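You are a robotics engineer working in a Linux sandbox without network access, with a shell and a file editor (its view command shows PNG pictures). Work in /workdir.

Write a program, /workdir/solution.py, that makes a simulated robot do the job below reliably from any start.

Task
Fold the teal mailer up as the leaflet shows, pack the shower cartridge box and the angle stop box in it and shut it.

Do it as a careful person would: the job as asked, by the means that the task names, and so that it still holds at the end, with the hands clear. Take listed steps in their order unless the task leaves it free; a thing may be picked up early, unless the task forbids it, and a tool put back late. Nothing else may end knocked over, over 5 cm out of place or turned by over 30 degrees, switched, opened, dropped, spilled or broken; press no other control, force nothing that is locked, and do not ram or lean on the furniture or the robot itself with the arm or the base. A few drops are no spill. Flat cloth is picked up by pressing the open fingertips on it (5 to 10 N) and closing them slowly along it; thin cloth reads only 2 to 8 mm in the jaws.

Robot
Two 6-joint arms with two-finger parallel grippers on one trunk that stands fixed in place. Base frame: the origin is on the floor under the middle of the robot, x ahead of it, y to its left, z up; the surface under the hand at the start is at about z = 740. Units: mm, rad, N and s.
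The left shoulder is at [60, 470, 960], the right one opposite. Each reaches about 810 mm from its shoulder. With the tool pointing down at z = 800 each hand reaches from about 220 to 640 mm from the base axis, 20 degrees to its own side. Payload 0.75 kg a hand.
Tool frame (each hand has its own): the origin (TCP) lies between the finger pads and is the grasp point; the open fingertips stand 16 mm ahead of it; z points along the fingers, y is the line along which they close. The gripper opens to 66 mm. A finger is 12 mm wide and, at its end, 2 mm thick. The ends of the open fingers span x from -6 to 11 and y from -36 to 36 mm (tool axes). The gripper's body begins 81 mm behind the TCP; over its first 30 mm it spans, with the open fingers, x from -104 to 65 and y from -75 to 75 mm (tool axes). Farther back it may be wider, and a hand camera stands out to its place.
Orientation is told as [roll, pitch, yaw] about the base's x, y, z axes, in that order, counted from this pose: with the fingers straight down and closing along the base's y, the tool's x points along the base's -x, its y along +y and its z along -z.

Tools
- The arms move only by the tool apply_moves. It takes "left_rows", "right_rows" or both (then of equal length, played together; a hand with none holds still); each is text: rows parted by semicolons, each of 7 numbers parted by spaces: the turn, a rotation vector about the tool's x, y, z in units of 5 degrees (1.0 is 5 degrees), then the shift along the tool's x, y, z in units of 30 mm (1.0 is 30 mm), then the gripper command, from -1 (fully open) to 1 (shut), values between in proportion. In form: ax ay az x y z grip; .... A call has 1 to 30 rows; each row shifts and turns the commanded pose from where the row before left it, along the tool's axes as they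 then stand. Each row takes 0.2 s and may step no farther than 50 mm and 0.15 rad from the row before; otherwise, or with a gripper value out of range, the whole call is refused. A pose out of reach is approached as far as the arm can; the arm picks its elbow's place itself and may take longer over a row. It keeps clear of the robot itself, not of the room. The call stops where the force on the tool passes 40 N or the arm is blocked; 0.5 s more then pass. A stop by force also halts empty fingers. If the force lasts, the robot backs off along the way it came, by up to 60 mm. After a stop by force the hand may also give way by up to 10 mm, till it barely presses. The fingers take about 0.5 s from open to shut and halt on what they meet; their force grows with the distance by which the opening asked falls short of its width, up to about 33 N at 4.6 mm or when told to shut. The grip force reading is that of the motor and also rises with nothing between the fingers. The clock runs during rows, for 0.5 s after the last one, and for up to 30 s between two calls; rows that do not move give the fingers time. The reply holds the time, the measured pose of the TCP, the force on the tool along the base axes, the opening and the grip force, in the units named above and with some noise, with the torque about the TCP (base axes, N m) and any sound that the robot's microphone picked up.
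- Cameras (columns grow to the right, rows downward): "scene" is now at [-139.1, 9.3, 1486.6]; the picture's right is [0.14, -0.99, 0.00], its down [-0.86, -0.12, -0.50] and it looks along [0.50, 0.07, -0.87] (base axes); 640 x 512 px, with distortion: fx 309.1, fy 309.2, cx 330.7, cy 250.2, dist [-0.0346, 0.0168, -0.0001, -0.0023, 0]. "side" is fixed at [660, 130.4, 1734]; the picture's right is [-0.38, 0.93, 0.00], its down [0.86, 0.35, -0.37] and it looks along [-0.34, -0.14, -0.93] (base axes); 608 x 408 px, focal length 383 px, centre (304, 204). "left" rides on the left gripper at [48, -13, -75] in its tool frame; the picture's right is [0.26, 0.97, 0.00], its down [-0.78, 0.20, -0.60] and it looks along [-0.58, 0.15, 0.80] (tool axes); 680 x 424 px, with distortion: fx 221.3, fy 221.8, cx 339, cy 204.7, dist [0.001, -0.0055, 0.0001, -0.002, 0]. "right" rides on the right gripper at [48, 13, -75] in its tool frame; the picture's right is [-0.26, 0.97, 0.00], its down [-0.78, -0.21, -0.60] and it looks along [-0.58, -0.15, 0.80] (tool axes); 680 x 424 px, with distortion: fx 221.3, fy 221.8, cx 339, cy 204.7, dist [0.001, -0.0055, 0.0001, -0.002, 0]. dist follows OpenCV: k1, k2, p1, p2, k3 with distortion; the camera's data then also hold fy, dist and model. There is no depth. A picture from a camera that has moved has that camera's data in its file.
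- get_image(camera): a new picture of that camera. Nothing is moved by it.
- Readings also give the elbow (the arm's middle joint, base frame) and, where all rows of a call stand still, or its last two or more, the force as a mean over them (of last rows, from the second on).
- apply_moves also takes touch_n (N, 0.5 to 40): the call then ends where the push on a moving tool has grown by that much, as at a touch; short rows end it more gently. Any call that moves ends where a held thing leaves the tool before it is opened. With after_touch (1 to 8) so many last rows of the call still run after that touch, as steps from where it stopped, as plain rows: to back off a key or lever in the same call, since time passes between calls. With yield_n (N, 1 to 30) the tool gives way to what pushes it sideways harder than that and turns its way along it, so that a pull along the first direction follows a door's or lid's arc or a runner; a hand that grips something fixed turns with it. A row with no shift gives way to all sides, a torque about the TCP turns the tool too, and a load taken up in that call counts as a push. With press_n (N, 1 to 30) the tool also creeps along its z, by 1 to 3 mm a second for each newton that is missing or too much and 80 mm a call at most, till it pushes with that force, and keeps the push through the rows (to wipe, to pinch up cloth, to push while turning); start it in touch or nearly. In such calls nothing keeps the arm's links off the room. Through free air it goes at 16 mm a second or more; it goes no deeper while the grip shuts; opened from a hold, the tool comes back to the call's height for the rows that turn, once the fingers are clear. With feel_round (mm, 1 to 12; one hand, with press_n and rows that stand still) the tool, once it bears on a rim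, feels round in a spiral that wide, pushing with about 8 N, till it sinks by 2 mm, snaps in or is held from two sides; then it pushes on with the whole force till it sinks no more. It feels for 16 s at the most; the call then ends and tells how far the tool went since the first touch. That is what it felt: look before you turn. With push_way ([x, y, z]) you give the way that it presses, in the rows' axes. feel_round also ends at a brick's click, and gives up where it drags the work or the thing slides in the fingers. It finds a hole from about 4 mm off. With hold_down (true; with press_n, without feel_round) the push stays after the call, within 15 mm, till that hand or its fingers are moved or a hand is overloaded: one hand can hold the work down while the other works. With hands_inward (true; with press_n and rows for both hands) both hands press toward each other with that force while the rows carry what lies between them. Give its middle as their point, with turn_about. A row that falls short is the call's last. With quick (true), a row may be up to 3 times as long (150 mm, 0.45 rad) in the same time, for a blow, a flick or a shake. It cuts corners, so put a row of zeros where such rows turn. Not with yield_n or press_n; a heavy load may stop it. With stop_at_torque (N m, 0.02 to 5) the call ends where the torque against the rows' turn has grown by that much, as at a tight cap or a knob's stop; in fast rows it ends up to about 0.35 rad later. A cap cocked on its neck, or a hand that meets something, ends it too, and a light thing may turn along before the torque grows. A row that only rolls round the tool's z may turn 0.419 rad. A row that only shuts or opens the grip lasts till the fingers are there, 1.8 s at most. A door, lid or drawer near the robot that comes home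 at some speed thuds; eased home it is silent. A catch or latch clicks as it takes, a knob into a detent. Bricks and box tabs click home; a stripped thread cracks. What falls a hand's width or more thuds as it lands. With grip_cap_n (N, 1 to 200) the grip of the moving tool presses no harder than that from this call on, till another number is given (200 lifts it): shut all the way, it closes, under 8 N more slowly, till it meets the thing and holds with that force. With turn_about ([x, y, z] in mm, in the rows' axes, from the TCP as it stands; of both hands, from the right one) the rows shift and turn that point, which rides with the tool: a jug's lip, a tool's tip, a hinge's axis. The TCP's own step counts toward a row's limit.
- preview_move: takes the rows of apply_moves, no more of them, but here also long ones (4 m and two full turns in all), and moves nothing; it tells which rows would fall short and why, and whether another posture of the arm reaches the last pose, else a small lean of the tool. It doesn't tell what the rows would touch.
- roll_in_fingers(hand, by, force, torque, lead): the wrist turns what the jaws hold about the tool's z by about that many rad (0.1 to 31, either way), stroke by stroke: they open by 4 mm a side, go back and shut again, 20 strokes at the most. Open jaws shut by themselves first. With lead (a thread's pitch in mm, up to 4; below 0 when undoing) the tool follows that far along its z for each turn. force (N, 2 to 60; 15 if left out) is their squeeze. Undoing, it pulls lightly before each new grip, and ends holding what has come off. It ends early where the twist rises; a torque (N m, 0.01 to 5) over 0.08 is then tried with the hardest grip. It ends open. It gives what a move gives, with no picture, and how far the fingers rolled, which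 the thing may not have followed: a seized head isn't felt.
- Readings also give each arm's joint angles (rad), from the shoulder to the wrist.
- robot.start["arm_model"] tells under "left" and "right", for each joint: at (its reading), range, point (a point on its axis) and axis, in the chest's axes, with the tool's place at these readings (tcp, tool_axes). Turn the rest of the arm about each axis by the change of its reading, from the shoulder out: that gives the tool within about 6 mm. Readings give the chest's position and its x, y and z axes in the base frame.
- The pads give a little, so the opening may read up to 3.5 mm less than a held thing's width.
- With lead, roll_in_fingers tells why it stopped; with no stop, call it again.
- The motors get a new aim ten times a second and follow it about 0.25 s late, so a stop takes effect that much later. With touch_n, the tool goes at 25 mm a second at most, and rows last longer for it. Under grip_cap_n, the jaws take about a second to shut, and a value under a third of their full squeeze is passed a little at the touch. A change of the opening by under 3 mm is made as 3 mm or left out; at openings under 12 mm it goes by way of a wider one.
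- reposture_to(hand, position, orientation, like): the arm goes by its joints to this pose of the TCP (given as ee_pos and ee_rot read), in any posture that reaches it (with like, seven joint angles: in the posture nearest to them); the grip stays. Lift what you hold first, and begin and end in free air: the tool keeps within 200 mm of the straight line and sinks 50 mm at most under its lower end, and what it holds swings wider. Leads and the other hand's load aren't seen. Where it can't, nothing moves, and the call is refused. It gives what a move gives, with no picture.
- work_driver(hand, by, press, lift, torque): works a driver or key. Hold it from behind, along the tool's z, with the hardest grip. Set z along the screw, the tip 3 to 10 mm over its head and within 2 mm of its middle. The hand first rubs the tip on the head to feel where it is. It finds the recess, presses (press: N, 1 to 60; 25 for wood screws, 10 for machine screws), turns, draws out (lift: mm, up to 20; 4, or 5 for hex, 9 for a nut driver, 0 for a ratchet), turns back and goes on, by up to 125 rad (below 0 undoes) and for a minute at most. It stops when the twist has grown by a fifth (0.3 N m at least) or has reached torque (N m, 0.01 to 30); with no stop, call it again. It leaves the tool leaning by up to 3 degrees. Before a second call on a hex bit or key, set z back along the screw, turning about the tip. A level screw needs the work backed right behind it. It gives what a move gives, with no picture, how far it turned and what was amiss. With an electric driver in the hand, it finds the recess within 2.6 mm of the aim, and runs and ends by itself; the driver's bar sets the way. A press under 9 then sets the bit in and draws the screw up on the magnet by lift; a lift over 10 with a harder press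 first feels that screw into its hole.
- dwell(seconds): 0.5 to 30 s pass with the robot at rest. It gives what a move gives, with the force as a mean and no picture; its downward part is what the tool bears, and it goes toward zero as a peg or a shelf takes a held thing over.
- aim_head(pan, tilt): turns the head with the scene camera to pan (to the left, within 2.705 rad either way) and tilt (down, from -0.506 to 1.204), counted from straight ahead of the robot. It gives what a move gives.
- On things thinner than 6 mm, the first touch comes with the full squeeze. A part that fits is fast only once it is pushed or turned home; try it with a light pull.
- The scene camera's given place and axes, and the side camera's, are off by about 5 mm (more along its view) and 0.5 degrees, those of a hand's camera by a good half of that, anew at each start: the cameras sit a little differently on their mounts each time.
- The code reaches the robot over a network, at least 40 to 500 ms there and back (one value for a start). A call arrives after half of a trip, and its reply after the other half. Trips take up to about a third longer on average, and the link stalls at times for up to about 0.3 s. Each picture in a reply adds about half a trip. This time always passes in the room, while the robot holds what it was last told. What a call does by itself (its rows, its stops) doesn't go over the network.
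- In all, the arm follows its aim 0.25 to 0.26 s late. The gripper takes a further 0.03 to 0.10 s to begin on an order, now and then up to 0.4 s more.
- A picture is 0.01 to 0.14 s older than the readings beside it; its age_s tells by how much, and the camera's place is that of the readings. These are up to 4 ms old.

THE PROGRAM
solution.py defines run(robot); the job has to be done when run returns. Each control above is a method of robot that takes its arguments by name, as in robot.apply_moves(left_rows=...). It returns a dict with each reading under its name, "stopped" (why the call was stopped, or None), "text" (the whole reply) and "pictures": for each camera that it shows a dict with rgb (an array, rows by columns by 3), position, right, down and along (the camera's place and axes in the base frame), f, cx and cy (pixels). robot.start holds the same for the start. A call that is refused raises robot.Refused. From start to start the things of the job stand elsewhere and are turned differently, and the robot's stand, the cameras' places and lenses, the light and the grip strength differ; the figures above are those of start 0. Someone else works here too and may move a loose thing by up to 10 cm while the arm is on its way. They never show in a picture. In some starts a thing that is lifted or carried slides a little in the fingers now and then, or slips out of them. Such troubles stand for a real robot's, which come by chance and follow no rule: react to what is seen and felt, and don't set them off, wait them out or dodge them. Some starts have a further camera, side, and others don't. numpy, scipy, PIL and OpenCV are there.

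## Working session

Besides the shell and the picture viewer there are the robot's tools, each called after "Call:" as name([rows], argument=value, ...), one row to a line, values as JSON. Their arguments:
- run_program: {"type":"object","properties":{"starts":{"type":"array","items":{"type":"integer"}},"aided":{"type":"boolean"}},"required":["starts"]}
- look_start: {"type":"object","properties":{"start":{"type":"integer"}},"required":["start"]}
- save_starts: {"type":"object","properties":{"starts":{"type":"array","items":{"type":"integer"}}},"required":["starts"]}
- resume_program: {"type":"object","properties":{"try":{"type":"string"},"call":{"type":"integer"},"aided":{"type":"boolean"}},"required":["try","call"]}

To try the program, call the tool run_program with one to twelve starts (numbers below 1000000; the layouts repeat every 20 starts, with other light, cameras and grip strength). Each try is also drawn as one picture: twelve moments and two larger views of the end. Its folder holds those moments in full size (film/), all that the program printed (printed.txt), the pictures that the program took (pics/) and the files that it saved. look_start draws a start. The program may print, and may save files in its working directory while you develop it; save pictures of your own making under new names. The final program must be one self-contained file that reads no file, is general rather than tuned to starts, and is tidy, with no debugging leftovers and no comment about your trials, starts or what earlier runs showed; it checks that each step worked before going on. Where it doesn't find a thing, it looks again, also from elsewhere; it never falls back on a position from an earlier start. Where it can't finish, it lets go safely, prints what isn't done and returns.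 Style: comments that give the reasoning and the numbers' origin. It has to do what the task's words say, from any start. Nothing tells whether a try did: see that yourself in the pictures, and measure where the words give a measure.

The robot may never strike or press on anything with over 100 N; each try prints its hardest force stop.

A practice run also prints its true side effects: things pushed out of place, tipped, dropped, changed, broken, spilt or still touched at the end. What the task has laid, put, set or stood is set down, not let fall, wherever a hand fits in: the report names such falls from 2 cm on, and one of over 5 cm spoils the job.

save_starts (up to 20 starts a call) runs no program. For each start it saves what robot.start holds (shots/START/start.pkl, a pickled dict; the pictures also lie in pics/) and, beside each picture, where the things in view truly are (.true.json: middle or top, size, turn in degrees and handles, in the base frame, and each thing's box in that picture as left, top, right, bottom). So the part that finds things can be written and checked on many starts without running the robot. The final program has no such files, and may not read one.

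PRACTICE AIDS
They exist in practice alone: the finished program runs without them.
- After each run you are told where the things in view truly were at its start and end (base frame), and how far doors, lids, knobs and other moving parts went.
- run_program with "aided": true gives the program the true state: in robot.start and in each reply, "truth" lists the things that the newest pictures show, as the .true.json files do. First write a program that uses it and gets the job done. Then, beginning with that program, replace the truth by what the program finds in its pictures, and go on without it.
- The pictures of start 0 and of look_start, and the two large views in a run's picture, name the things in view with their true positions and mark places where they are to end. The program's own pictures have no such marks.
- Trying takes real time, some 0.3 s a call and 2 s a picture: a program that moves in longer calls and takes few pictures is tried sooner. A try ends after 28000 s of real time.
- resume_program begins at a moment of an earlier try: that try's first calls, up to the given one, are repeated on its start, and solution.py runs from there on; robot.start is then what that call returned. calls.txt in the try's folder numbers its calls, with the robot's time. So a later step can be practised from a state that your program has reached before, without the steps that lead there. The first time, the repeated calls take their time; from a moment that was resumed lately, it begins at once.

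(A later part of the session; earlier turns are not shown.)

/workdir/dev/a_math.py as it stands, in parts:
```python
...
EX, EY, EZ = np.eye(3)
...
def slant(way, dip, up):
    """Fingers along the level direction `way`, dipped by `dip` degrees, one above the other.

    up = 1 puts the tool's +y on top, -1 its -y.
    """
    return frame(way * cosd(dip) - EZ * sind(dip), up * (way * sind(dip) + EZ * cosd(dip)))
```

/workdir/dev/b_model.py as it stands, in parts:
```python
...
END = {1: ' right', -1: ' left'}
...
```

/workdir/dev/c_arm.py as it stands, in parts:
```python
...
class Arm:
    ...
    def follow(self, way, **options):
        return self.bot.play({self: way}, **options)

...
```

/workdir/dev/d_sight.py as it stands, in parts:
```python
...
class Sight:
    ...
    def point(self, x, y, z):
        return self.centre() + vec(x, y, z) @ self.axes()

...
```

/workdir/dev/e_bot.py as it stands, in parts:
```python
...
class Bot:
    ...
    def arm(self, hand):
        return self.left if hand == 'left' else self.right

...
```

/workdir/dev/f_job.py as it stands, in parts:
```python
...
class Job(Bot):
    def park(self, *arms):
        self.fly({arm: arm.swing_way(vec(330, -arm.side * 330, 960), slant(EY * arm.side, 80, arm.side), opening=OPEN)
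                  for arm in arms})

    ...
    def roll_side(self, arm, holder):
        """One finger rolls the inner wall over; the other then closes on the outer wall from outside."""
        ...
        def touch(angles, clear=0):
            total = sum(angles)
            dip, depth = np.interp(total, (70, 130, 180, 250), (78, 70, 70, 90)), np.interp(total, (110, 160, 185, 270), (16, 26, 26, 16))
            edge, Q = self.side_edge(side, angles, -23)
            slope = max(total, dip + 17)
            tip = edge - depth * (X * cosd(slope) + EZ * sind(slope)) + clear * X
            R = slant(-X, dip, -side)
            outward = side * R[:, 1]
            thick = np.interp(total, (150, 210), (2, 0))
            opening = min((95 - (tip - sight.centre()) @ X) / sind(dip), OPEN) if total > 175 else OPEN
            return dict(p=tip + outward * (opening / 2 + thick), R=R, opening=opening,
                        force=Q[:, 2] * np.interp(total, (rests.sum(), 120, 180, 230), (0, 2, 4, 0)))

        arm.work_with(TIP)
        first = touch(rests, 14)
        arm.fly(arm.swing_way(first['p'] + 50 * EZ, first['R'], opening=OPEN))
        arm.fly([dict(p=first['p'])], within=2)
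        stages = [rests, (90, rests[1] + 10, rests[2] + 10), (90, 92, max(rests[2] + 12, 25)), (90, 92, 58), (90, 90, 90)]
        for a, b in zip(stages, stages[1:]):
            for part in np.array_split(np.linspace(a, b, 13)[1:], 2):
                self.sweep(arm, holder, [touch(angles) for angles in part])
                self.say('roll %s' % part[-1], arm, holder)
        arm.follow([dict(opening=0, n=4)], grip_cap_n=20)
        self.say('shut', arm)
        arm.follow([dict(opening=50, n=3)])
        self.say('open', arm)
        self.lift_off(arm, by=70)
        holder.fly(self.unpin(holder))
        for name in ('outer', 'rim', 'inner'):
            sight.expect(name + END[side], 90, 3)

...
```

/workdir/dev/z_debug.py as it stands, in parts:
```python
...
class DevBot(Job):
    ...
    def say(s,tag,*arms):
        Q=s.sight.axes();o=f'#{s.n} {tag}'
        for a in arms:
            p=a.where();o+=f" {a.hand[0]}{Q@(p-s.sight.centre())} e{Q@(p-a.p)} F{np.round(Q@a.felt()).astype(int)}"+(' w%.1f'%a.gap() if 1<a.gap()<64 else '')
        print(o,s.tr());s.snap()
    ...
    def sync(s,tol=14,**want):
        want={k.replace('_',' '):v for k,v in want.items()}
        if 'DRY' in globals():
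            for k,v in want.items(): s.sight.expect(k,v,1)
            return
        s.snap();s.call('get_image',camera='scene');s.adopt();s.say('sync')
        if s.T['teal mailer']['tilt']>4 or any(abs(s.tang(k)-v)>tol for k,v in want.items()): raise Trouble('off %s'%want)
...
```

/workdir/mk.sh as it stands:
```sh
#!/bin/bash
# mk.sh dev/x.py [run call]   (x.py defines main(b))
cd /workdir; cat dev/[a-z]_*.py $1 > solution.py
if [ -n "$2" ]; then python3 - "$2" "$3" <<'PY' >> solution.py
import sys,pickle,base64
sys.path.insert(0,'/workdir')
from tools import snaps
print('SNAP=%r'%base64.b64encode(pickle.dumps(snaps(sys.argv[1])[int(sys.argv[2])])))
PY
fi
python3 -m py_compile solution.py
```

Call:
resume_program(try="037_start5", call=192, aided=true)

```text
start 5: the program ran to its end; ended at 637 s after 29 calls; force stops 0; side effects: none; picture: runs/041_start5/film.png
truly, at the start (base frame, mm): teal mailer middle [402.0, -22.0, 741.0], turned -88.0 degrees; shower cartridge box middle [488.0, 238.0, 757.0], turned -36.0 degrees; teal mailer inside top [406.0, -22.0, 743.0], turned -88.0 degrees; angle stop box middle [405.0, -358.0, 756.0], turned 173.0 degrees; teal mailer right inner wall middle [407.0, -198.0, 741.0], turned to 0.0 degrees (shut 90.0, open 0.0); teal mailer left front ear middle [323.0, 88.0, 741.0], turned to -0.0 degrees (shut 90.0, open 0.0); teal mailer right wall top middle [406.0, -170.0, 741.0], turned to -0.0 degrees (shut 90.0, open 0.0); teal mailer right outer wall middle [405.0, -141.0, 741.0], turned to -0.0 degrees (shut 90.0, open 0.0); teal mailer right front ear middle [330.0, -137.0, 741.0], turned to -0.0 degrees (shut 90.0, open 0.0); teal mailer left wall top middle [398.0, 126.0, 741.0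], turned to -0.0 degrees (shut 90.0, open 0.0); teal mailer left inner wall middle [397.0, 154.0, 741.0], turned to 0.0 degrees (shut 90.0, open 0.0); teal mailer left outer wall middle [398.0, 97.0, 741.0], turned to -0.0 degrees (shut 90.0, open 0.0); teal mailer right back ear middle [481.0, -132.0, 741.0], turned to 0.0 degrees (shut 90.0, open 0.0); teal mailer front wall middle [325.0, -24.0, 741.0], turned to 0.0 degrees (shut 90.0, open 0.0); teal mailer left back ear middle [474.0, 92.0, 741.0], turned to 0.0 degrees (shut 90.0, open 0.0); teal mailer right lid wing middle [558.0, -118.0, 741.0], turned to 0.0 degrees (shut 90.0, open 0.0)
truly, at the end (base frame, mm): teal mailer middle [349.0, -7.0, 741.0], turned -90.0 degrees; shower cartridge box middle [488.0, 238.0, 757.0], turned -36.0 degrees; teal mailer inside top [353.0, -7.0, 743.0], turned -90.0 degrees; angle stop box middle [405.0, -358.0, 756.0], turned 173.0 degrees; teal mailer right inner wall middle [349.0, -106.0, 803.0], turned to 34.2 degrees (shut 90.0, open 0.0); teal mailer right wall top middle [349.0, -128.0, 787.0], turned to 57.5 degrees (shut 90.0, open 0.0); teal mailer right front ear middle [315.0, -98.0, 769.0], turned to 86.7 degrees (shut 90.0, open 0.0); teal mailer right outer wall middle [349.0, -115.0, 763.0], turned to 55.1 degrees (shut 90.0, open 0.0); teal mailer left lid wing middle [413.0, 92.0, 843.0], turned to 14.2 degrees (shut 90.0, open 0.0); teal mailer right lid wing middle [416.0, -108.0, 842.0], turned to 1.4 degrees (shut 90.0, open 0.0); teal mailer right back ear middle [382.0, -99.0, 769.0], turned to 86.2 degrees (shut 90.0, open 0.0); teal mailer left inner wall middle [351.0, 169.0, 743.0], turned to -0.0 degrees (shut 90.0, open 0.0); teal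 mailer left wall top middle [350.0, 141.0, 742.0], turned to 0.1 degrees (shut 90.0, open 0.0); teal mailer left front ear middle [316.0, 87.0, 769.0], turned to 80.1 degrees (shut 90.0, open 0.0); teal mailer left back ear middle [383.0, 86.0, 769.0], turned to 81.8 degrees (shut 90.0, open 0.0); teal mailer left outer wall middle [350.0, 112.0, 742.0], turned to 1.0 degrees (shut 90.0, open 0.0)
truly, parts that move: teal mailer right inner wall turns from 90 (shut) to 0 (open) degrees: 0 at the start, 0 to 64 on the way, 34.2 at the end; teal mailer left front ear turns from 90 (shut) to 0 (open) degrees: -0 at the start, -0 to 94.5 on the way, 80.1 at the end; teal mailer right wall top turns from 90 (shut) to 0 (open) degrees: -0 at the start, -0 to 98.6 on the way, 57.5 at the end; teal mailer right outer wall turns from 90 (shut) to 0 (open) degrees: -0 at the start, -0 to 90.5 on the way, 55.1 at the end; teal mailer right front ear turns from 90 (shut) to 0 (open) degrees: -0 at the start, -0 to 90 on the way, 86.7 at the end; teal mailer left wall top turns from 90 (shut) to 0 (open) degrees: -0 at the start, -0 to 0.1 on the way, 0.1 at the end; teal mailer left inner wall turns from 90 (shut) to 0 (open) degrees: 0 at the start, 0 to 0 on the way, -0 at the end; teal mailer left outer wall turns from 90 (shut) to 0 (open) degrees: -0 at the start, -0 to 1.4 on the way, 1 at the end
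#193 sync 
#195 sync M=(350 -7 741 y-90 t0)
#199 on ears l[-92.2  -0.5  50.5] e[-0.8 -0.7 -2.8] F[-3 -2 11] fel=91 front=73 bel=84
#200 ears held l[-91.6  -0.1  50. ] e[-0.2 -0.3 -2.5] F[-3 -2 13] w60.5 fel=92 front=76 bel=85 back=74 lid=0
#201 ears held l[-91.7  -0.3  49.1] e[-0.3 -0.4 -2.1] F[-3 -2 12] w51.0 front=80 back=79 M=(349 -7 741 y-90 t0)
#202 ears held l[-91.2   0.1  47.8] e[ 0.3 -0.1 -1.8] F[-3 -2 12] w42.7 front=84 back=83
#203 ears held l[-91.    0.1  46.7] e[ 0.5  0.  -0.9] F[-3 -2 12] w34.2 front=88 back=87
#204 sync 
#208 roll [72.2  6.4 15.5] r[143.6 -23.5  78.9] e[ 0.4 -0.5 -1.3] F[ 4 -3  2] l[-89.6   1.3  46.2] e[ 1.8  0.2 -1.5] F[-2  0 10] w34.2 ir=11 fel=94 rr=2 or=75 fer=88 front=89 bel=87 back=88 M=(350 -7 741 y-90 t0)
#209 roll [90.  11.4 20.5] r[110.9 -23.7  72.7] e[ 0.5 -0.7 -1.7] F[ 4 -2  2] l[-89.7   1.3  46.3] e[ 1.8  0.2 -1.4] F[-2 -1 10] w34.2 ir=18 rr=10 or=90 fer=90 ber=90 M=(350 -7 742 y-90 t0)
#210 roll [90.  51.7 22.8] r[ 96.5 -23.4  52.4] e[-2.4 -0.4 -0.1] F[ 3 -1  5] l[-89.5   1.3  46.3] e[ 1.9  0.2 -1.4] F[-1 -2 11] w34.2 ir=26 rr=47 M=(350 -7 741 y-90 t0)
#211 roll [90. 92. 25.] r[ 82.2 -22.4  35.9] e[ 2.9  0.6 -2.8] F[ 3 -3  3] w49.3 l[-89.5   1.3  46.3] e[ 1.9  0.2 -1.4] F[ 1  2 10] w34.2 ir=24 rr=91 or=89 fer=89 ber=89
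!! 212 apply_moves stopped in row 6 (right hand): the held thing left the tool; the commanded pose is now the measured one 
#213 roll [90.  92.  41.5] r[ 80.1 -22.3  33.1] e[-0.1  0.  -0. ] F[0 1 2] w28.2 l[-90.1   0.4  46.2] e[-0.6 -0.9  0. ] F[ 2  1 12] w34.2 ir=34 fel=89 rr=98 or=88 bel=82 back=89
#214 roll [90. 92. 58.] r[ 81.9 -22.3  26.7] e[-0.9  0.7 -0.4] F[ 4 -2  4] w25.3 l[-90.1   0.3  46.1] e[-0.6 -1.  -0.1] F[ 0  0 14] w34.2 ir=50 fel=88
#215 roll [90. 91. 74.] r[ 83.7 -22.2  24.1] e[-2.4  0.8  1.2] F[-2 -1 12] w19.5 l[-90.2   0.4  46. ] e[-0.7 -0.9 -0.2] F[ 2  0 13] w34.2 ir=61 or=89 ol=1
#216 roll [90. 90. 90.] r[ 83.8 -22.2  24. ] e[-6.2  0.8  4.2] F[-8  2  1] w19.2 l[-90.1   0.3  46. ] e[-0.6 -1.  -0.2] F[ 1 -2 16] w34.2 bel=81
#217 shut r[ 83.9 -22.3  24. ] e[-6.1  0.7  4.2] F[-8  3  1] w18.6 ir=64 rr=96 bel=82
#218 open r[ 86.5 -22.6  23.7] e[-3.5  0.4  3.9] F[-3  0  0] w50.7 ir=50 rr=92 or=88
#221 sync ir=34 fel=80 rr=58 or=55 fer=87 ber=86 M=(349 -7 741 y-90 t0)
TROUBLE off {'outer right': 90, 'rim right': 90, 'inner right': 90}
END 221 ir=34 fel=80 rr=58 or=55 fer=87 ol=1 ber=86 front=89 bel=82 wr=1 back=89 wl=14 M=(349 -7 741 y-90 t0)
```

```bash
cd /workdir
python3 - <<'E'
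s=open('dev/f_job.py').read()
s=s.replace("np.interp(total, (70, 130, 180, 250), (78, 70, 70, 90)), np.interp(total, (110, 160, 185, 270), (16, 26, 26, 16))","np.interp(total, (70, 130, 180, 230), (78, 70, 70, 88)), np.interp(total, (110, 160, 220, 270), (16, 20, 19, 26))")
s=s.replace("(90, 92, max(rests[2] + 12, 25)), (90, 92, 58), (90, 90, 90)]","(90, 85, max(rests[2] + 12, 30)), (90, 85, 60), (90, 78, 102)]")
s=s.replace("(0, 2, 4, 0)))","(0, 2, 2.5, 0)))")
s=s.replace("""        self.say('shut', arm)
""","""        self.say('shut', arm)
        arm.follow([dict(R=slant(-X, 98, -side), force=-6 * EZ, n=5)])
        self.say('seat', arm)
        arm.follow([dict(R=slant(-X, 90, -side), force=-3 * EZ, n=3)])
        self.say('seat', arm)
""")
open('dev/f_job.py','w').write(s)
E
cat > dev/x15.py <<'E'
def main(b):
    S=b.sight;L,R=b.arms
    b.S['verbose']=0
    for A,H in ((R,L),):
        s=A.side;e=END[s];b.S['panel']='inner'+e
        b.roll_side(A,H);b.sync(**{'outer'+e:90,'rim'+e:90,'inner'+e:90})
    b.park(L,R);b.sync()
E
./mk.sh dev/x15.py 041 204; python3 dry.py 5 2>&1 | tail -2
```

```text
   ** CLOSE 221 ['main:1123', 'roll_side:1016'] {'left wing left': 6}
dry ok ['END 223 ir=10 fel=92 rr=1 or=54 fer=87 ber=86 front=88 bel=85 wr=1 back=87 wl=14 M=(349 -7 741 y-90 t0)']
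```

Call:
resume_program(try="041_start5", call=204, aided=true)

```text
start 5: the program ran to its end; ended at 640 s after 18 calls; force stops 0; side effects: none; picture: runs/042_start5/film.png
truly, at the start (base frame, mm): teal mailer middle [402.0, -22.0, 741.0], turned -88.0 degrees; shower cartridge box middle [488.0, 238.0, 757.0], turned -36.0 degrees; teal mailer inside top [406.0, -22.0, 743.0], turned -88.0 degrees; angle stop box middle [405.0, -358.0, 756.0], turned 173.0 degrees; teal mailer right inner wall middle [407.0, -198.0, 741.0], turned to 0.0 degrees (shut 90.0, open 0.0); teal mailer left front ear middle [323.0, 88.0, 741.0], turned to -0.0 degrees (shut 90.0, open 0.0); teal mailer right wall top middle [406.0, -170.0, 741.0], turned to -0.0 degrees (shut 90.0, open 0.0); teal mailer right outer wall middle [405.0, -141.0, 741.0], turned to -0.0 degrees (shut 90.0, open 0.0); teal mailer right front ear middle [330.0, -137.0, 741.0], turned to -0.0 degrees (shut 90.0, open 0.0); teal mailer left wall top middle [398.0, 126.0, 741.0], turned to -0.0 degrees (shut 90.0, open 0.0); teal mailer left inner wall middle [397.0, 154.0, 741.0], turned to 0.0 degrees (shut 90.0, open 0.0); teal mailer left outer wall middle [398.0, 97.0, 741.0], turned to -0.0 degrees (shut 90.0, open 0.0); teal mailer right back ear middle [481.0, -132.0, 741.0], turned to 0.0 degrees (shut 90.0, open 0.0); teal mailer front wall middle [325.0, -24.0, 741.0], turned to 0.0 degrees (shut 90.0, open 0.0); teal mailer left back ear middle [474.0, 92.0, 741.0], turned to 0.0 degrees (shut 90.0, open 0.0); teal mailer right lid wing middle [558.0, -118.0, 741.0], turned to 0.0 degrees (shut 90.0, open 0.0)
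truly, at the end (base frame, mm): teal mailer middle [349.0, -9.0, 741.0], turned -91.0 degrees; shower cartridge box middle [488.0, 238.0, 757.0], turned -36.0 degrees; teal mailer inside top [353.0, -9.0, 743.0], turned -91.0 degrees; angle stop box middle [405.0, -358.0, 756.0], turned 173.0 degrees; teal mailer right inner wall middle [348.0, -104.0, 795.0], turned to 57.0 degrees (shut 90.0, open 0.0); teal mailer right wall top middle [348.0, -130.0, 787.0], turned to 56.6 degrees (shut 90.0, open 0.0); teal mailer right front ear middle [315.0, -100.0, 769.0], turned to 86.7 degrees (shut 90.0, open 0.0); teal mailer left lid wing middle [413.0, 90.0, 843.0], turned to 14.4 degrees (shut 90.0, open 0.0); teal mailer right lid wing middle [415.0, -110.0, 842.0], turned to 1.4 degrees (shut 90.0, open 0.0); teal mailer right outer wall middle [348.0, -117.0, 763.0], turned to 55.2 degrees (shut 90.0, open 0.0); teal mailer left inner wall middle [351.0, 167.0, 743.0], turned to -0.0 degrees (shut 90.0, open 0.0); teal mailer left wall top middle [350.0, 139.0, 742.0], turned to 0.1 degrees (shut 90.0, open 0.0); teal mailer right back ear middle [381.0, -100.0, 769.0], turned to 86.2 degrees (shut 90.0, open 0.0); teal mailer left back ear middle [383.0, 84.0, 769.0], turned to 82.7 degrees (shut 90.0, open 0.0); teal mailer left front ear middle [316.0, 82.0, 769.0], turned to 89.7 degrees (shut 90.0, open 0.0); teal mailer left outer wall middle [350.0, 110.0, 742.0], turned to 0.8 degrees (shut 90.0, open 0.0)
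truly, parts that move: teal mailer right inner wall turns from 90 (shut) to 0 (open) degrees: 0 at the start, 0 to 110.2 on the way, 57 at the end; teal mailer left front ear turns from 90 (shut) to 0 (open) degrees: -0 at the start, -0 to 94.5 on the way, 89.7 at the end; teal mailer right wall top turns from 90 (shut) to 0 (open) degrees: -0 at the start, -0 to 98.7 on the way, 56.6 at the end; teal mailer right outer wall turns from 90 (shut) to 0 (open) degrees: -0 at the start, -0 to 90.5 on the way, 55.2 at the end; teal mailer right front ear turns from 90 (shut) to 0 (open) degrees: -0 at the start, -0 to 90 on the way, 86.7 at the end; teal mailer left wall top turns from 90 (shut) to 0 (open) degrees: -0 at the start, -0 to 0.1 on the way, 0.1 at the end; teal mailer left inner wall turns from 90 (shut) to 0 (open) degrees: 0 at the start, 0 to 0 on the way, -0 at the end; teal mailer left outer wall turns from 90 (shut) to 0 (open) degrees: -0 at the start, -0 to 2.1 on the way, 0.8 at the end
#208 roll [72.2  6.4 15.5] r[144.5 -22.8  79.5] e[ 1.3  0.2 -0.7] F[ 5 -2  2] l[-89.3   1.2  46.3] e[ 2.1  0.1 -1.4] F[-1  0 11] w34.2 ir=11 fel=94 rr=2 or=75 fer=88 front=89 bel=87 back=88 M=(350 -7 741 y-90 t0)
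#209 roll [90.  11.4 20.5] r[110.1 -23.4  73.4] e[ 0.5 -0.4 -2.2] F[ 5 -2  1] l[-89.3   1.2  46.4] e[ 2.1  0.1 -1.3] F[-1 -1 12] w34.2 ir=19 rr=10 or=90 fer=90 ber=90 M=(349 -7 741 y-90 t0)
#210 roll [90.  48.2 25.2] r[ 92.1 -23.3  54.3] e[-1.5 -0.3 -0.5] F[ 3 -2  4] l[-89.2   1.2  46.4] e[ 2.2  0.1 -1.3] F[-1 -1 11] w34.2 ir=26 rr=46
#211 roll [90. 85. 30.] r[ 78.3 -22.5  36.7] e[ 1.1  0.5 -1.8] F[ 4 -3  2] w40.2 l[-89.2   1.2  46.4] e[ 2.2  0.1 -1.3] F[ 1  1 10] w34.2 ir=24 rr=93 or=86 fer=89 ber=89
#212 roll [90. 85. 45.] r[ 78.6 -22.5  33.6] e[-0.4  0.5  0. ] F[ 4 -3  4] w31.7 l[-89.2   1.2  46.4] e[ 2.2  0.1 -1.3] F[ 0 -1 11] w34.2 ir=29 rr=99 or=88
#213 roll [90. 85. 60.] r[ 81.8 -22.3  32.1] e[-0.4  0.7  1.2] F[ 0 -1  5] w24.2 l[-89.2   1.3  46.4] e[ 2.2  0.2 -1.3] F[ 1 -1 10] w34.2 ir=44 rr=98
#214 roll [90.  81.5 81. ] r[ 84.8 -22.3  30.4] e[-1.5  0.7  0.7] F[-6  3 -1] w17.9 l[-89.2   1.3  46.4] e[ 2.2  0.2 -1.3] F[-1 -1 11] w34.2 ir=59 or=89
#215 roll [ 90.  78. 102.] r[ 85.6 -22.7  31.6] e[-4.5  0.3  0.5] F[-10   4  -3] w16.5 l[-89.1   1.2  46.4] e[ 2.4  0.1 -1.3] F[ 2  0 10] w34.4 ir=63 rr=97 ol=2 M=(349 -8 742 y-90 t0)
#216 shut r[ 85.7 -23.1  31.8] e[-4.4 -0.1  0.8] F[-8  3 -4] w16.2 ir=64 rr=96 bel=86 M=(349 -8 742 y-91 t0)
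#217 seat r[ 86.7 -23.1  31.2] e[-3.3 -0.1  0.1] F[ 3 -3 10] w17.8 ir=65 fel=92 rr=95 bel=84 M=(349 -9 741 y-91 t0)
#218 seat r[ 89.8 -23.1  31.2] e[-0.3 -0.1  0.2] F[-4  2  2] w8.5 ir=110 rr=70 or=90 fer=90 ol=1 ber=90
#219 open r[ 90.2 -23.3  30.7] e[ 0.2 -0.3 -0.3] F[-4  2 -1] w50.2 ir=73 rr=66 or=85 fer=89 ber=89
#222 sync ir=57 fel=90 rr=57 or=55 fer=87 ber=86 bel=83
TROUBLE off {'outer right': 90, 'rim right': 90, 'inner right': 90}
END 222 ir=57 fel=90 rr=57 or=55 fer=87 ol=1 ber=86 front=89 bel=83 wr=1 back=88 wl=14 M=(349 -9 741 y-91 t0)
```

```bash
cd /workdir
python3 - <<'E'
s=open('dev/f_job.py').read()
s=s.replace("(70, 130, 180, 230), (78, 70, 70, 88))","(70, 130, 180, 235), (78, 70, 70, 96))").replace("(16, 20, 19, 26))","(16, 20, 19, 22))")
s=s.replace("(90, 85, max(rests[2] + 12, 30)), (90, 85, 60), (90, 78, 102)]","(90, 90, max(rests[2] + 12, 25)), (90, 92, 58)]")
a=s.index("        arm.follow([dict(opening=0, n=4)], grip_cap_n=20)");b=s.index("        arm.follow([dict(opening=50, n=3)])")
s=s[:a]+'''        shut = sight.point(side * 89, -23, 28)
        arm.follow([dict(p=shut + X * -4, opening=0, force=0 * EZ, n=4)], grip_cap_n=14)
        self.say('shut', arm)
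        for dip in (91, 86, 82):
            arm.follow([dict(p=shut - X * (dip - 82) / 4, R=slant(-X, dip, -side), n=3)])
            self.say('tilt', arm)
        arm.follow([dict(R=slant(-X, 91, -side), n=3)], grip_cap_n=8)
        self.say('level', arm)
        for down in (2, 5, 9):
            arm.follow([dict(p=shut - down * EZ, force=-min(4 * down, 12) * EZ, n=3)])
            self.say('seat', arm)
        arm.follow([dict(force=0 * EZ, n=2)], grip_cap_n=30)
        self.say('hard', arm)
'''+s[b:]
open('dev/f_job.py','w').write(s)
E
./mk.sh dev/x15.py 041 204; python3 dry.py 5 2>&1 | tail -2
```

```text
   ** CLOSE 225 ['main:1130', 'roll_side:1023'] {'left wing left': 6}
dry ok ['END 227 ir=10 fel=92 rr=1 or=54 fer=87 ber=86 front=88 bel=85 wr=1 back=87 wl=14 M=(349 -7 741 y-90 t0)']
```

Call:
resume_program(try="041_start5", call=204, aided=true)

```text
start 5: the program ran to its end; ended at 644 s after 22 calls; force stops 0; side effects: none; picture: runs/043_start5/film.png
truly, at the start (base frame, mm): teal mailer middle [402.0, -22.0, 741.0], turned -88.0 degrees; shower cartridge box middle [488.0, 238.0, 757.0], turned -36.0 degrees; teal mailer inside top [406.0, -22.0, 743.0], turned -88.0 degrees; angle stop box middle [405.0, -358.0, 756.0], turned 173.0 degrees; teal mailer right inner wall middle [407.0, -198.0, 741.0], turned to 0.0 degrees (shut 90.0, open 0.0); teal mailer left front ear middle [323.0, 88.0, 741.0], turned to -0.0 degrees (shut 90.0, open 0.0); teal mailer right wall top middle [406.0, -170.0, 741.0], turned to -0.0 degrees (shut 90.0, open 0.0); teal mailer right outer wall middle [405.0, -141.0, 741.0], turned to -0.0 degrees (shut 90.0, open 0.0); teal mailer right front ear middle [330.0, -137.0, 741.0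], turned to -0.0 degrees (shut 90.0, open 0.0); teal mailer left wall top middle [398.0, 126.0, 741.0], turned to -0.0 degrees (shut 90.0, open 0.0); teal mailer left inner wall middle [397.0, 154.0, 741.0], turned to 0.0 degrees (shut 90.0, open 0.0); teal mailer left outer wall middle [398.0, 97.0, 741.0], turned to -0.0 degrees (shut 90.0, open 0.0); teal mailer right back ear middle [481.0, -132.0, 741.0], turned to 0.0 degrees (shut 90.0, open 0.0); teal mailer front wall middle [325.0, -24.0, 741.0], turned to 0.0 degrees (shut 90.0, open 0.0); teal mailer left back ear middle [474.0, 92.0, 741.0], turned to 0.0 degrees (shut 90.0, open 0.0); teal mailer right lid wing middle [558.0, -118.0, 741.0], turned to 0.0 degrees (shut 90.0, open 0.0)
truly, at the end (base frame, mm): teal mailer middle [349.0, -8.0, 741.0], turned -90.0 degrees; shower cartridge box middle [488.0, 238.0, 757.0], turned -36.0 degrees; teal mailer inside top [353.0, -8.0, 743.0], turned -90.0 degrees; angle stop box middle [405.0, -358.0, 756.0], turned 173.0 degrees; teal mailer right inner wall middle [349.0, -106.0, 802.0], turned to 38.6 degrees (shut 90.0, open 0.0); teal mailer right wall top middle [349.0, -129.0, 787.0], turned to 56.4 degrees (shut 90.0, open 0.0); teal mailer right front ear middle [315.0, -99.0, 769.0], turned to 86.7 degrees (shut 90.0, open 0.0); teal mailer right outer wall middle [349.0, -116.0, 763.0], turned to 55.2 degrees (shut 90.0, open 0.0); teal mailer left lid wing middle [413.0, 92.0, 843.0], turned to 14.4 degrees (shut 90.0, open 0.0); teal mailer right lid wing middle [416.0, -108.0, 842.0], turned to 1.4 degrees (shut 90.0, open 0.0); teal mailer right back ear middle [382.0, -99.0, 769.0], turned to 86.2 degrees (shut 90.0, open 0.0); teal mailer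 left inner wall middle [350.0, 168.0, 743.0], turned to -0.0 degrees (shut 90.0, open 0.0); teal mailer left wall top middle [350.0, 140.0, 742.0], turned to 0.1 degrees (shut 90.0, open 0.0); teal mailer left front ear middle [317.0, 82.0, 769.0], turned to 90.4 degrees (shut 90.0, open 0.0); teal mailer left back ear middle [383.0, 85.0, 769.0], turned to 82.8 degrees (shut 90.0, open 0.0); teal mailer left outer wall middle [350.0, 111.0, 742.0], turned to 0.9 degrees (shut 90.0, open 0.0)
truly, parts that move: teal mailer right inner wall turns from 90 (shut) to 0 (open) degrees: 0 at the start, 0 to 70 on the way, 38.6 at the end; teal mailer left front ear turns from 90 (shut) to 0 (open) degrees: -0 at the start, -0 to 94.5 on the way, 90.4 at the end; teal mailer right wall top turns from 90 (shut) to 0 (open) degrees: -0 at the start, -0 to 98.8 on the way, 56.4 at the end; teal mailer right outer wall turns from 90 (shut) to 0 (open) degrees: -0 at the start, -0 to 90.5 on the way, 55.2 at the end; teal mailer right front ear turns from 90 (shut) to 0 (open) degrees: -0 at the start, -0 to 90 on the way, 86.7 at the end; teal mailer left wall top turns from 90 (shut) to 0 (open) degrees: -0 at the start, -0 to 0.1 on the way, 0.1 at the end; teal mailer left inner wall turns from 90 (shut) to 0 (open) degrees: 0 at the start, 0 to 0 on the way, -0 at the end; teal mailer left outer wall turns from 90 (shut) to 0 (open) degrees: -0 at the start, -0 to 1.9 on the way, 0.9 at the end
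#208 roll [72.2  6.4 15.5] r[144.1 -22.7  79.6] e[ 1.   0.3 -0.6] F[ 4 -2  2] l[-89.3   1.2  46.3] e[ 2.1  0.1 -1.4] F[-1  0 11] w34.2 ir=11 fel=94 rr=2 or=75 fer=88 front=89 bel=87 back=88 M=(350 -7 741 y-90 t0)
#209 roll [90.  11.4 20.5] r[110.4 -22.9  74.2] e[ 0.8  0.1 -1.3] F[ 5 -2  2] l[-89.4   1.2  46.4] e[ 2.1  0.1 -1.3] F[-2  0 10] w34.2 ir=18 rr=9 or=90 fer=90 ber=90
#210 roll [90.  50.7 22.8] r[ 91.9 -23.   54.9] e[-1.5  0.   0.3] F[ 2 -2  5] l[-89.2   1.2  46.4] e[ 2.2  0.1 -1.3] F[-1 -1 10] w34.2 ir=26 rr=45 M=(349 -7 741 y-90 t0)
#211 roll [90. 90. 25.] r[ 79.  -22.2  36.9] e[ 1.7  0.8 -1.9] F[ 4 -3  2] w43.0 l[-89.2   1.2  46.4] e[ 2.2  0.1 -1.3] F[ 1  1 10] w34.2 ir=24 rr=92 or=87 fer=89 ber=89
#212 roll [90.  91.  41.5] r[ 79.5 -22.2  34. ] e[0.1 0.8 0.4] F[ 5 -3  4] w29.8 l[-89.2   1.3  46.4] e[ 2.2  0.2 -1.3] F[ 1  0 10] w34.2 ir=33 rr=99 or=88
#213 roll [90. 92. 58.] r[ 83.6 -21.5  28.7] e[ 0.6  1.5 -0.9] F[-2  0  3] w25.1 l[-89.2   1.3  46.4] e[ 2.2  0.2 -1.3] F[ 1 -2 11] w34.2 ir=54 rr=98 or=89 M=(350 -7 741 y-90 t0)
#214 shut r[ 84.9 -21.7  28.6] e[-0.1  1.3  0.6] F[-3  1  1] w19.0 ir=61 ol=1 M=(349 -7 741 y-90 t0)
#215 tilt r[ 84.9 -21.7  29.3] e[-1.9  1.3  1.3] F[-6  2 -2] w17.3 ir=63 rr=97 M=(350 -7 741 y-90 t0)
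#216 tilt r[ 85.3 -21.9  29.9] e[-2.7  1.1  1.9] F[-7  4 -1] w16.3 ir=65 rr=95
#217 tilt r[ 85.6 -22.   30.4] e[-3.4  1.   2.4] F[-6  4 -1] w15.8 ir=66 M=(349 -7 741 y-90 t0)
#218 level r[ 85.8 -21.9  31.1] e[-3.2  1.1  3.1] F[ 4 -3  6] w16.3 ol=2 bel=86 M=(349 -8 741 y-90 t0)
#219 seat r[ 85.7 -21.9  30.9] e[-3.3  1.1  4.9] F[-1  0 18] w16.5 
#220 seat r[ 84.8 -21.5  26.7] e[-4.2  1.5  3.7] F[-3  2 20] w17.9 
#221 seat r[ 84.6 -21.5  25.8] e[-4.4  1.5  6.8] F[ 1 -1 23] w18.2 
#222 hard r[ 84.3 -21.3  25.8] e[-4.7  1.7  6.8] F[ 4 -2  2] w17.4 ir=70 rr=91 or=90 M=(349 -8 742 y-90 t0)
#223 open r[ 84.2 -20.6  26.3] e[-4.8  2.4  7.3] F[ 3 -1  2] w50.4 ir=53 rr=84 or=87 ol=1 M=(349 -8 741 y-90 t0)
#226 sync ir=39 fel=90 rr=56 or=55 fer=87 ber=86 bel=83
TROUBLE off {'outer right': 90, 'rim right': 90, 'inner right': 90}
END 226 ir=39 fel=90 rr=56 or=55 fer=87 ol=1 ber=86 front=89 bel=83 wr=1 back=88 wl=14 M=(349 -8 741 y-90 t0)
```

```bash
cd /workdir; ls; ls dev; cat mk.sh
```

```text
__pycache__
dev
dry.py
mk.sh
old
pics
runs
sheet.py
shots
solution.py
start0
tools.py
a_math.py
b_model.py
c_arm.py
d_sight.py
e_bot.py
f_job.py
lib.py
vis.py
x1.py
x10.py
x11.py
x12.py
x13.py
x14.py
x15.py
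x16.py
x2.py
x3.py
x4.py
x5.py
x6.py
x7.py
x8.py
x9.py
z_debug.py
#!/bin/bash
# mk.sh dev/x.py [run call]   (x.py defines main(b))
cd /workdir; cat dev/[a-z]_*.py $1 > solution.py
if [ -n "$2" ]; then python3 - "$2" "$3" <<'PY' >> solution.py
import sys,pickle,base64
sys.path.insert(0,'/workdir')
from tools import snaps
print('SNAP=%r'%base64.b64encode(pickle.dumps(snaps(sys.argv[1])[int(sys.argv[2])])))
PY
fi
python3 -m py_compile solution.py
```

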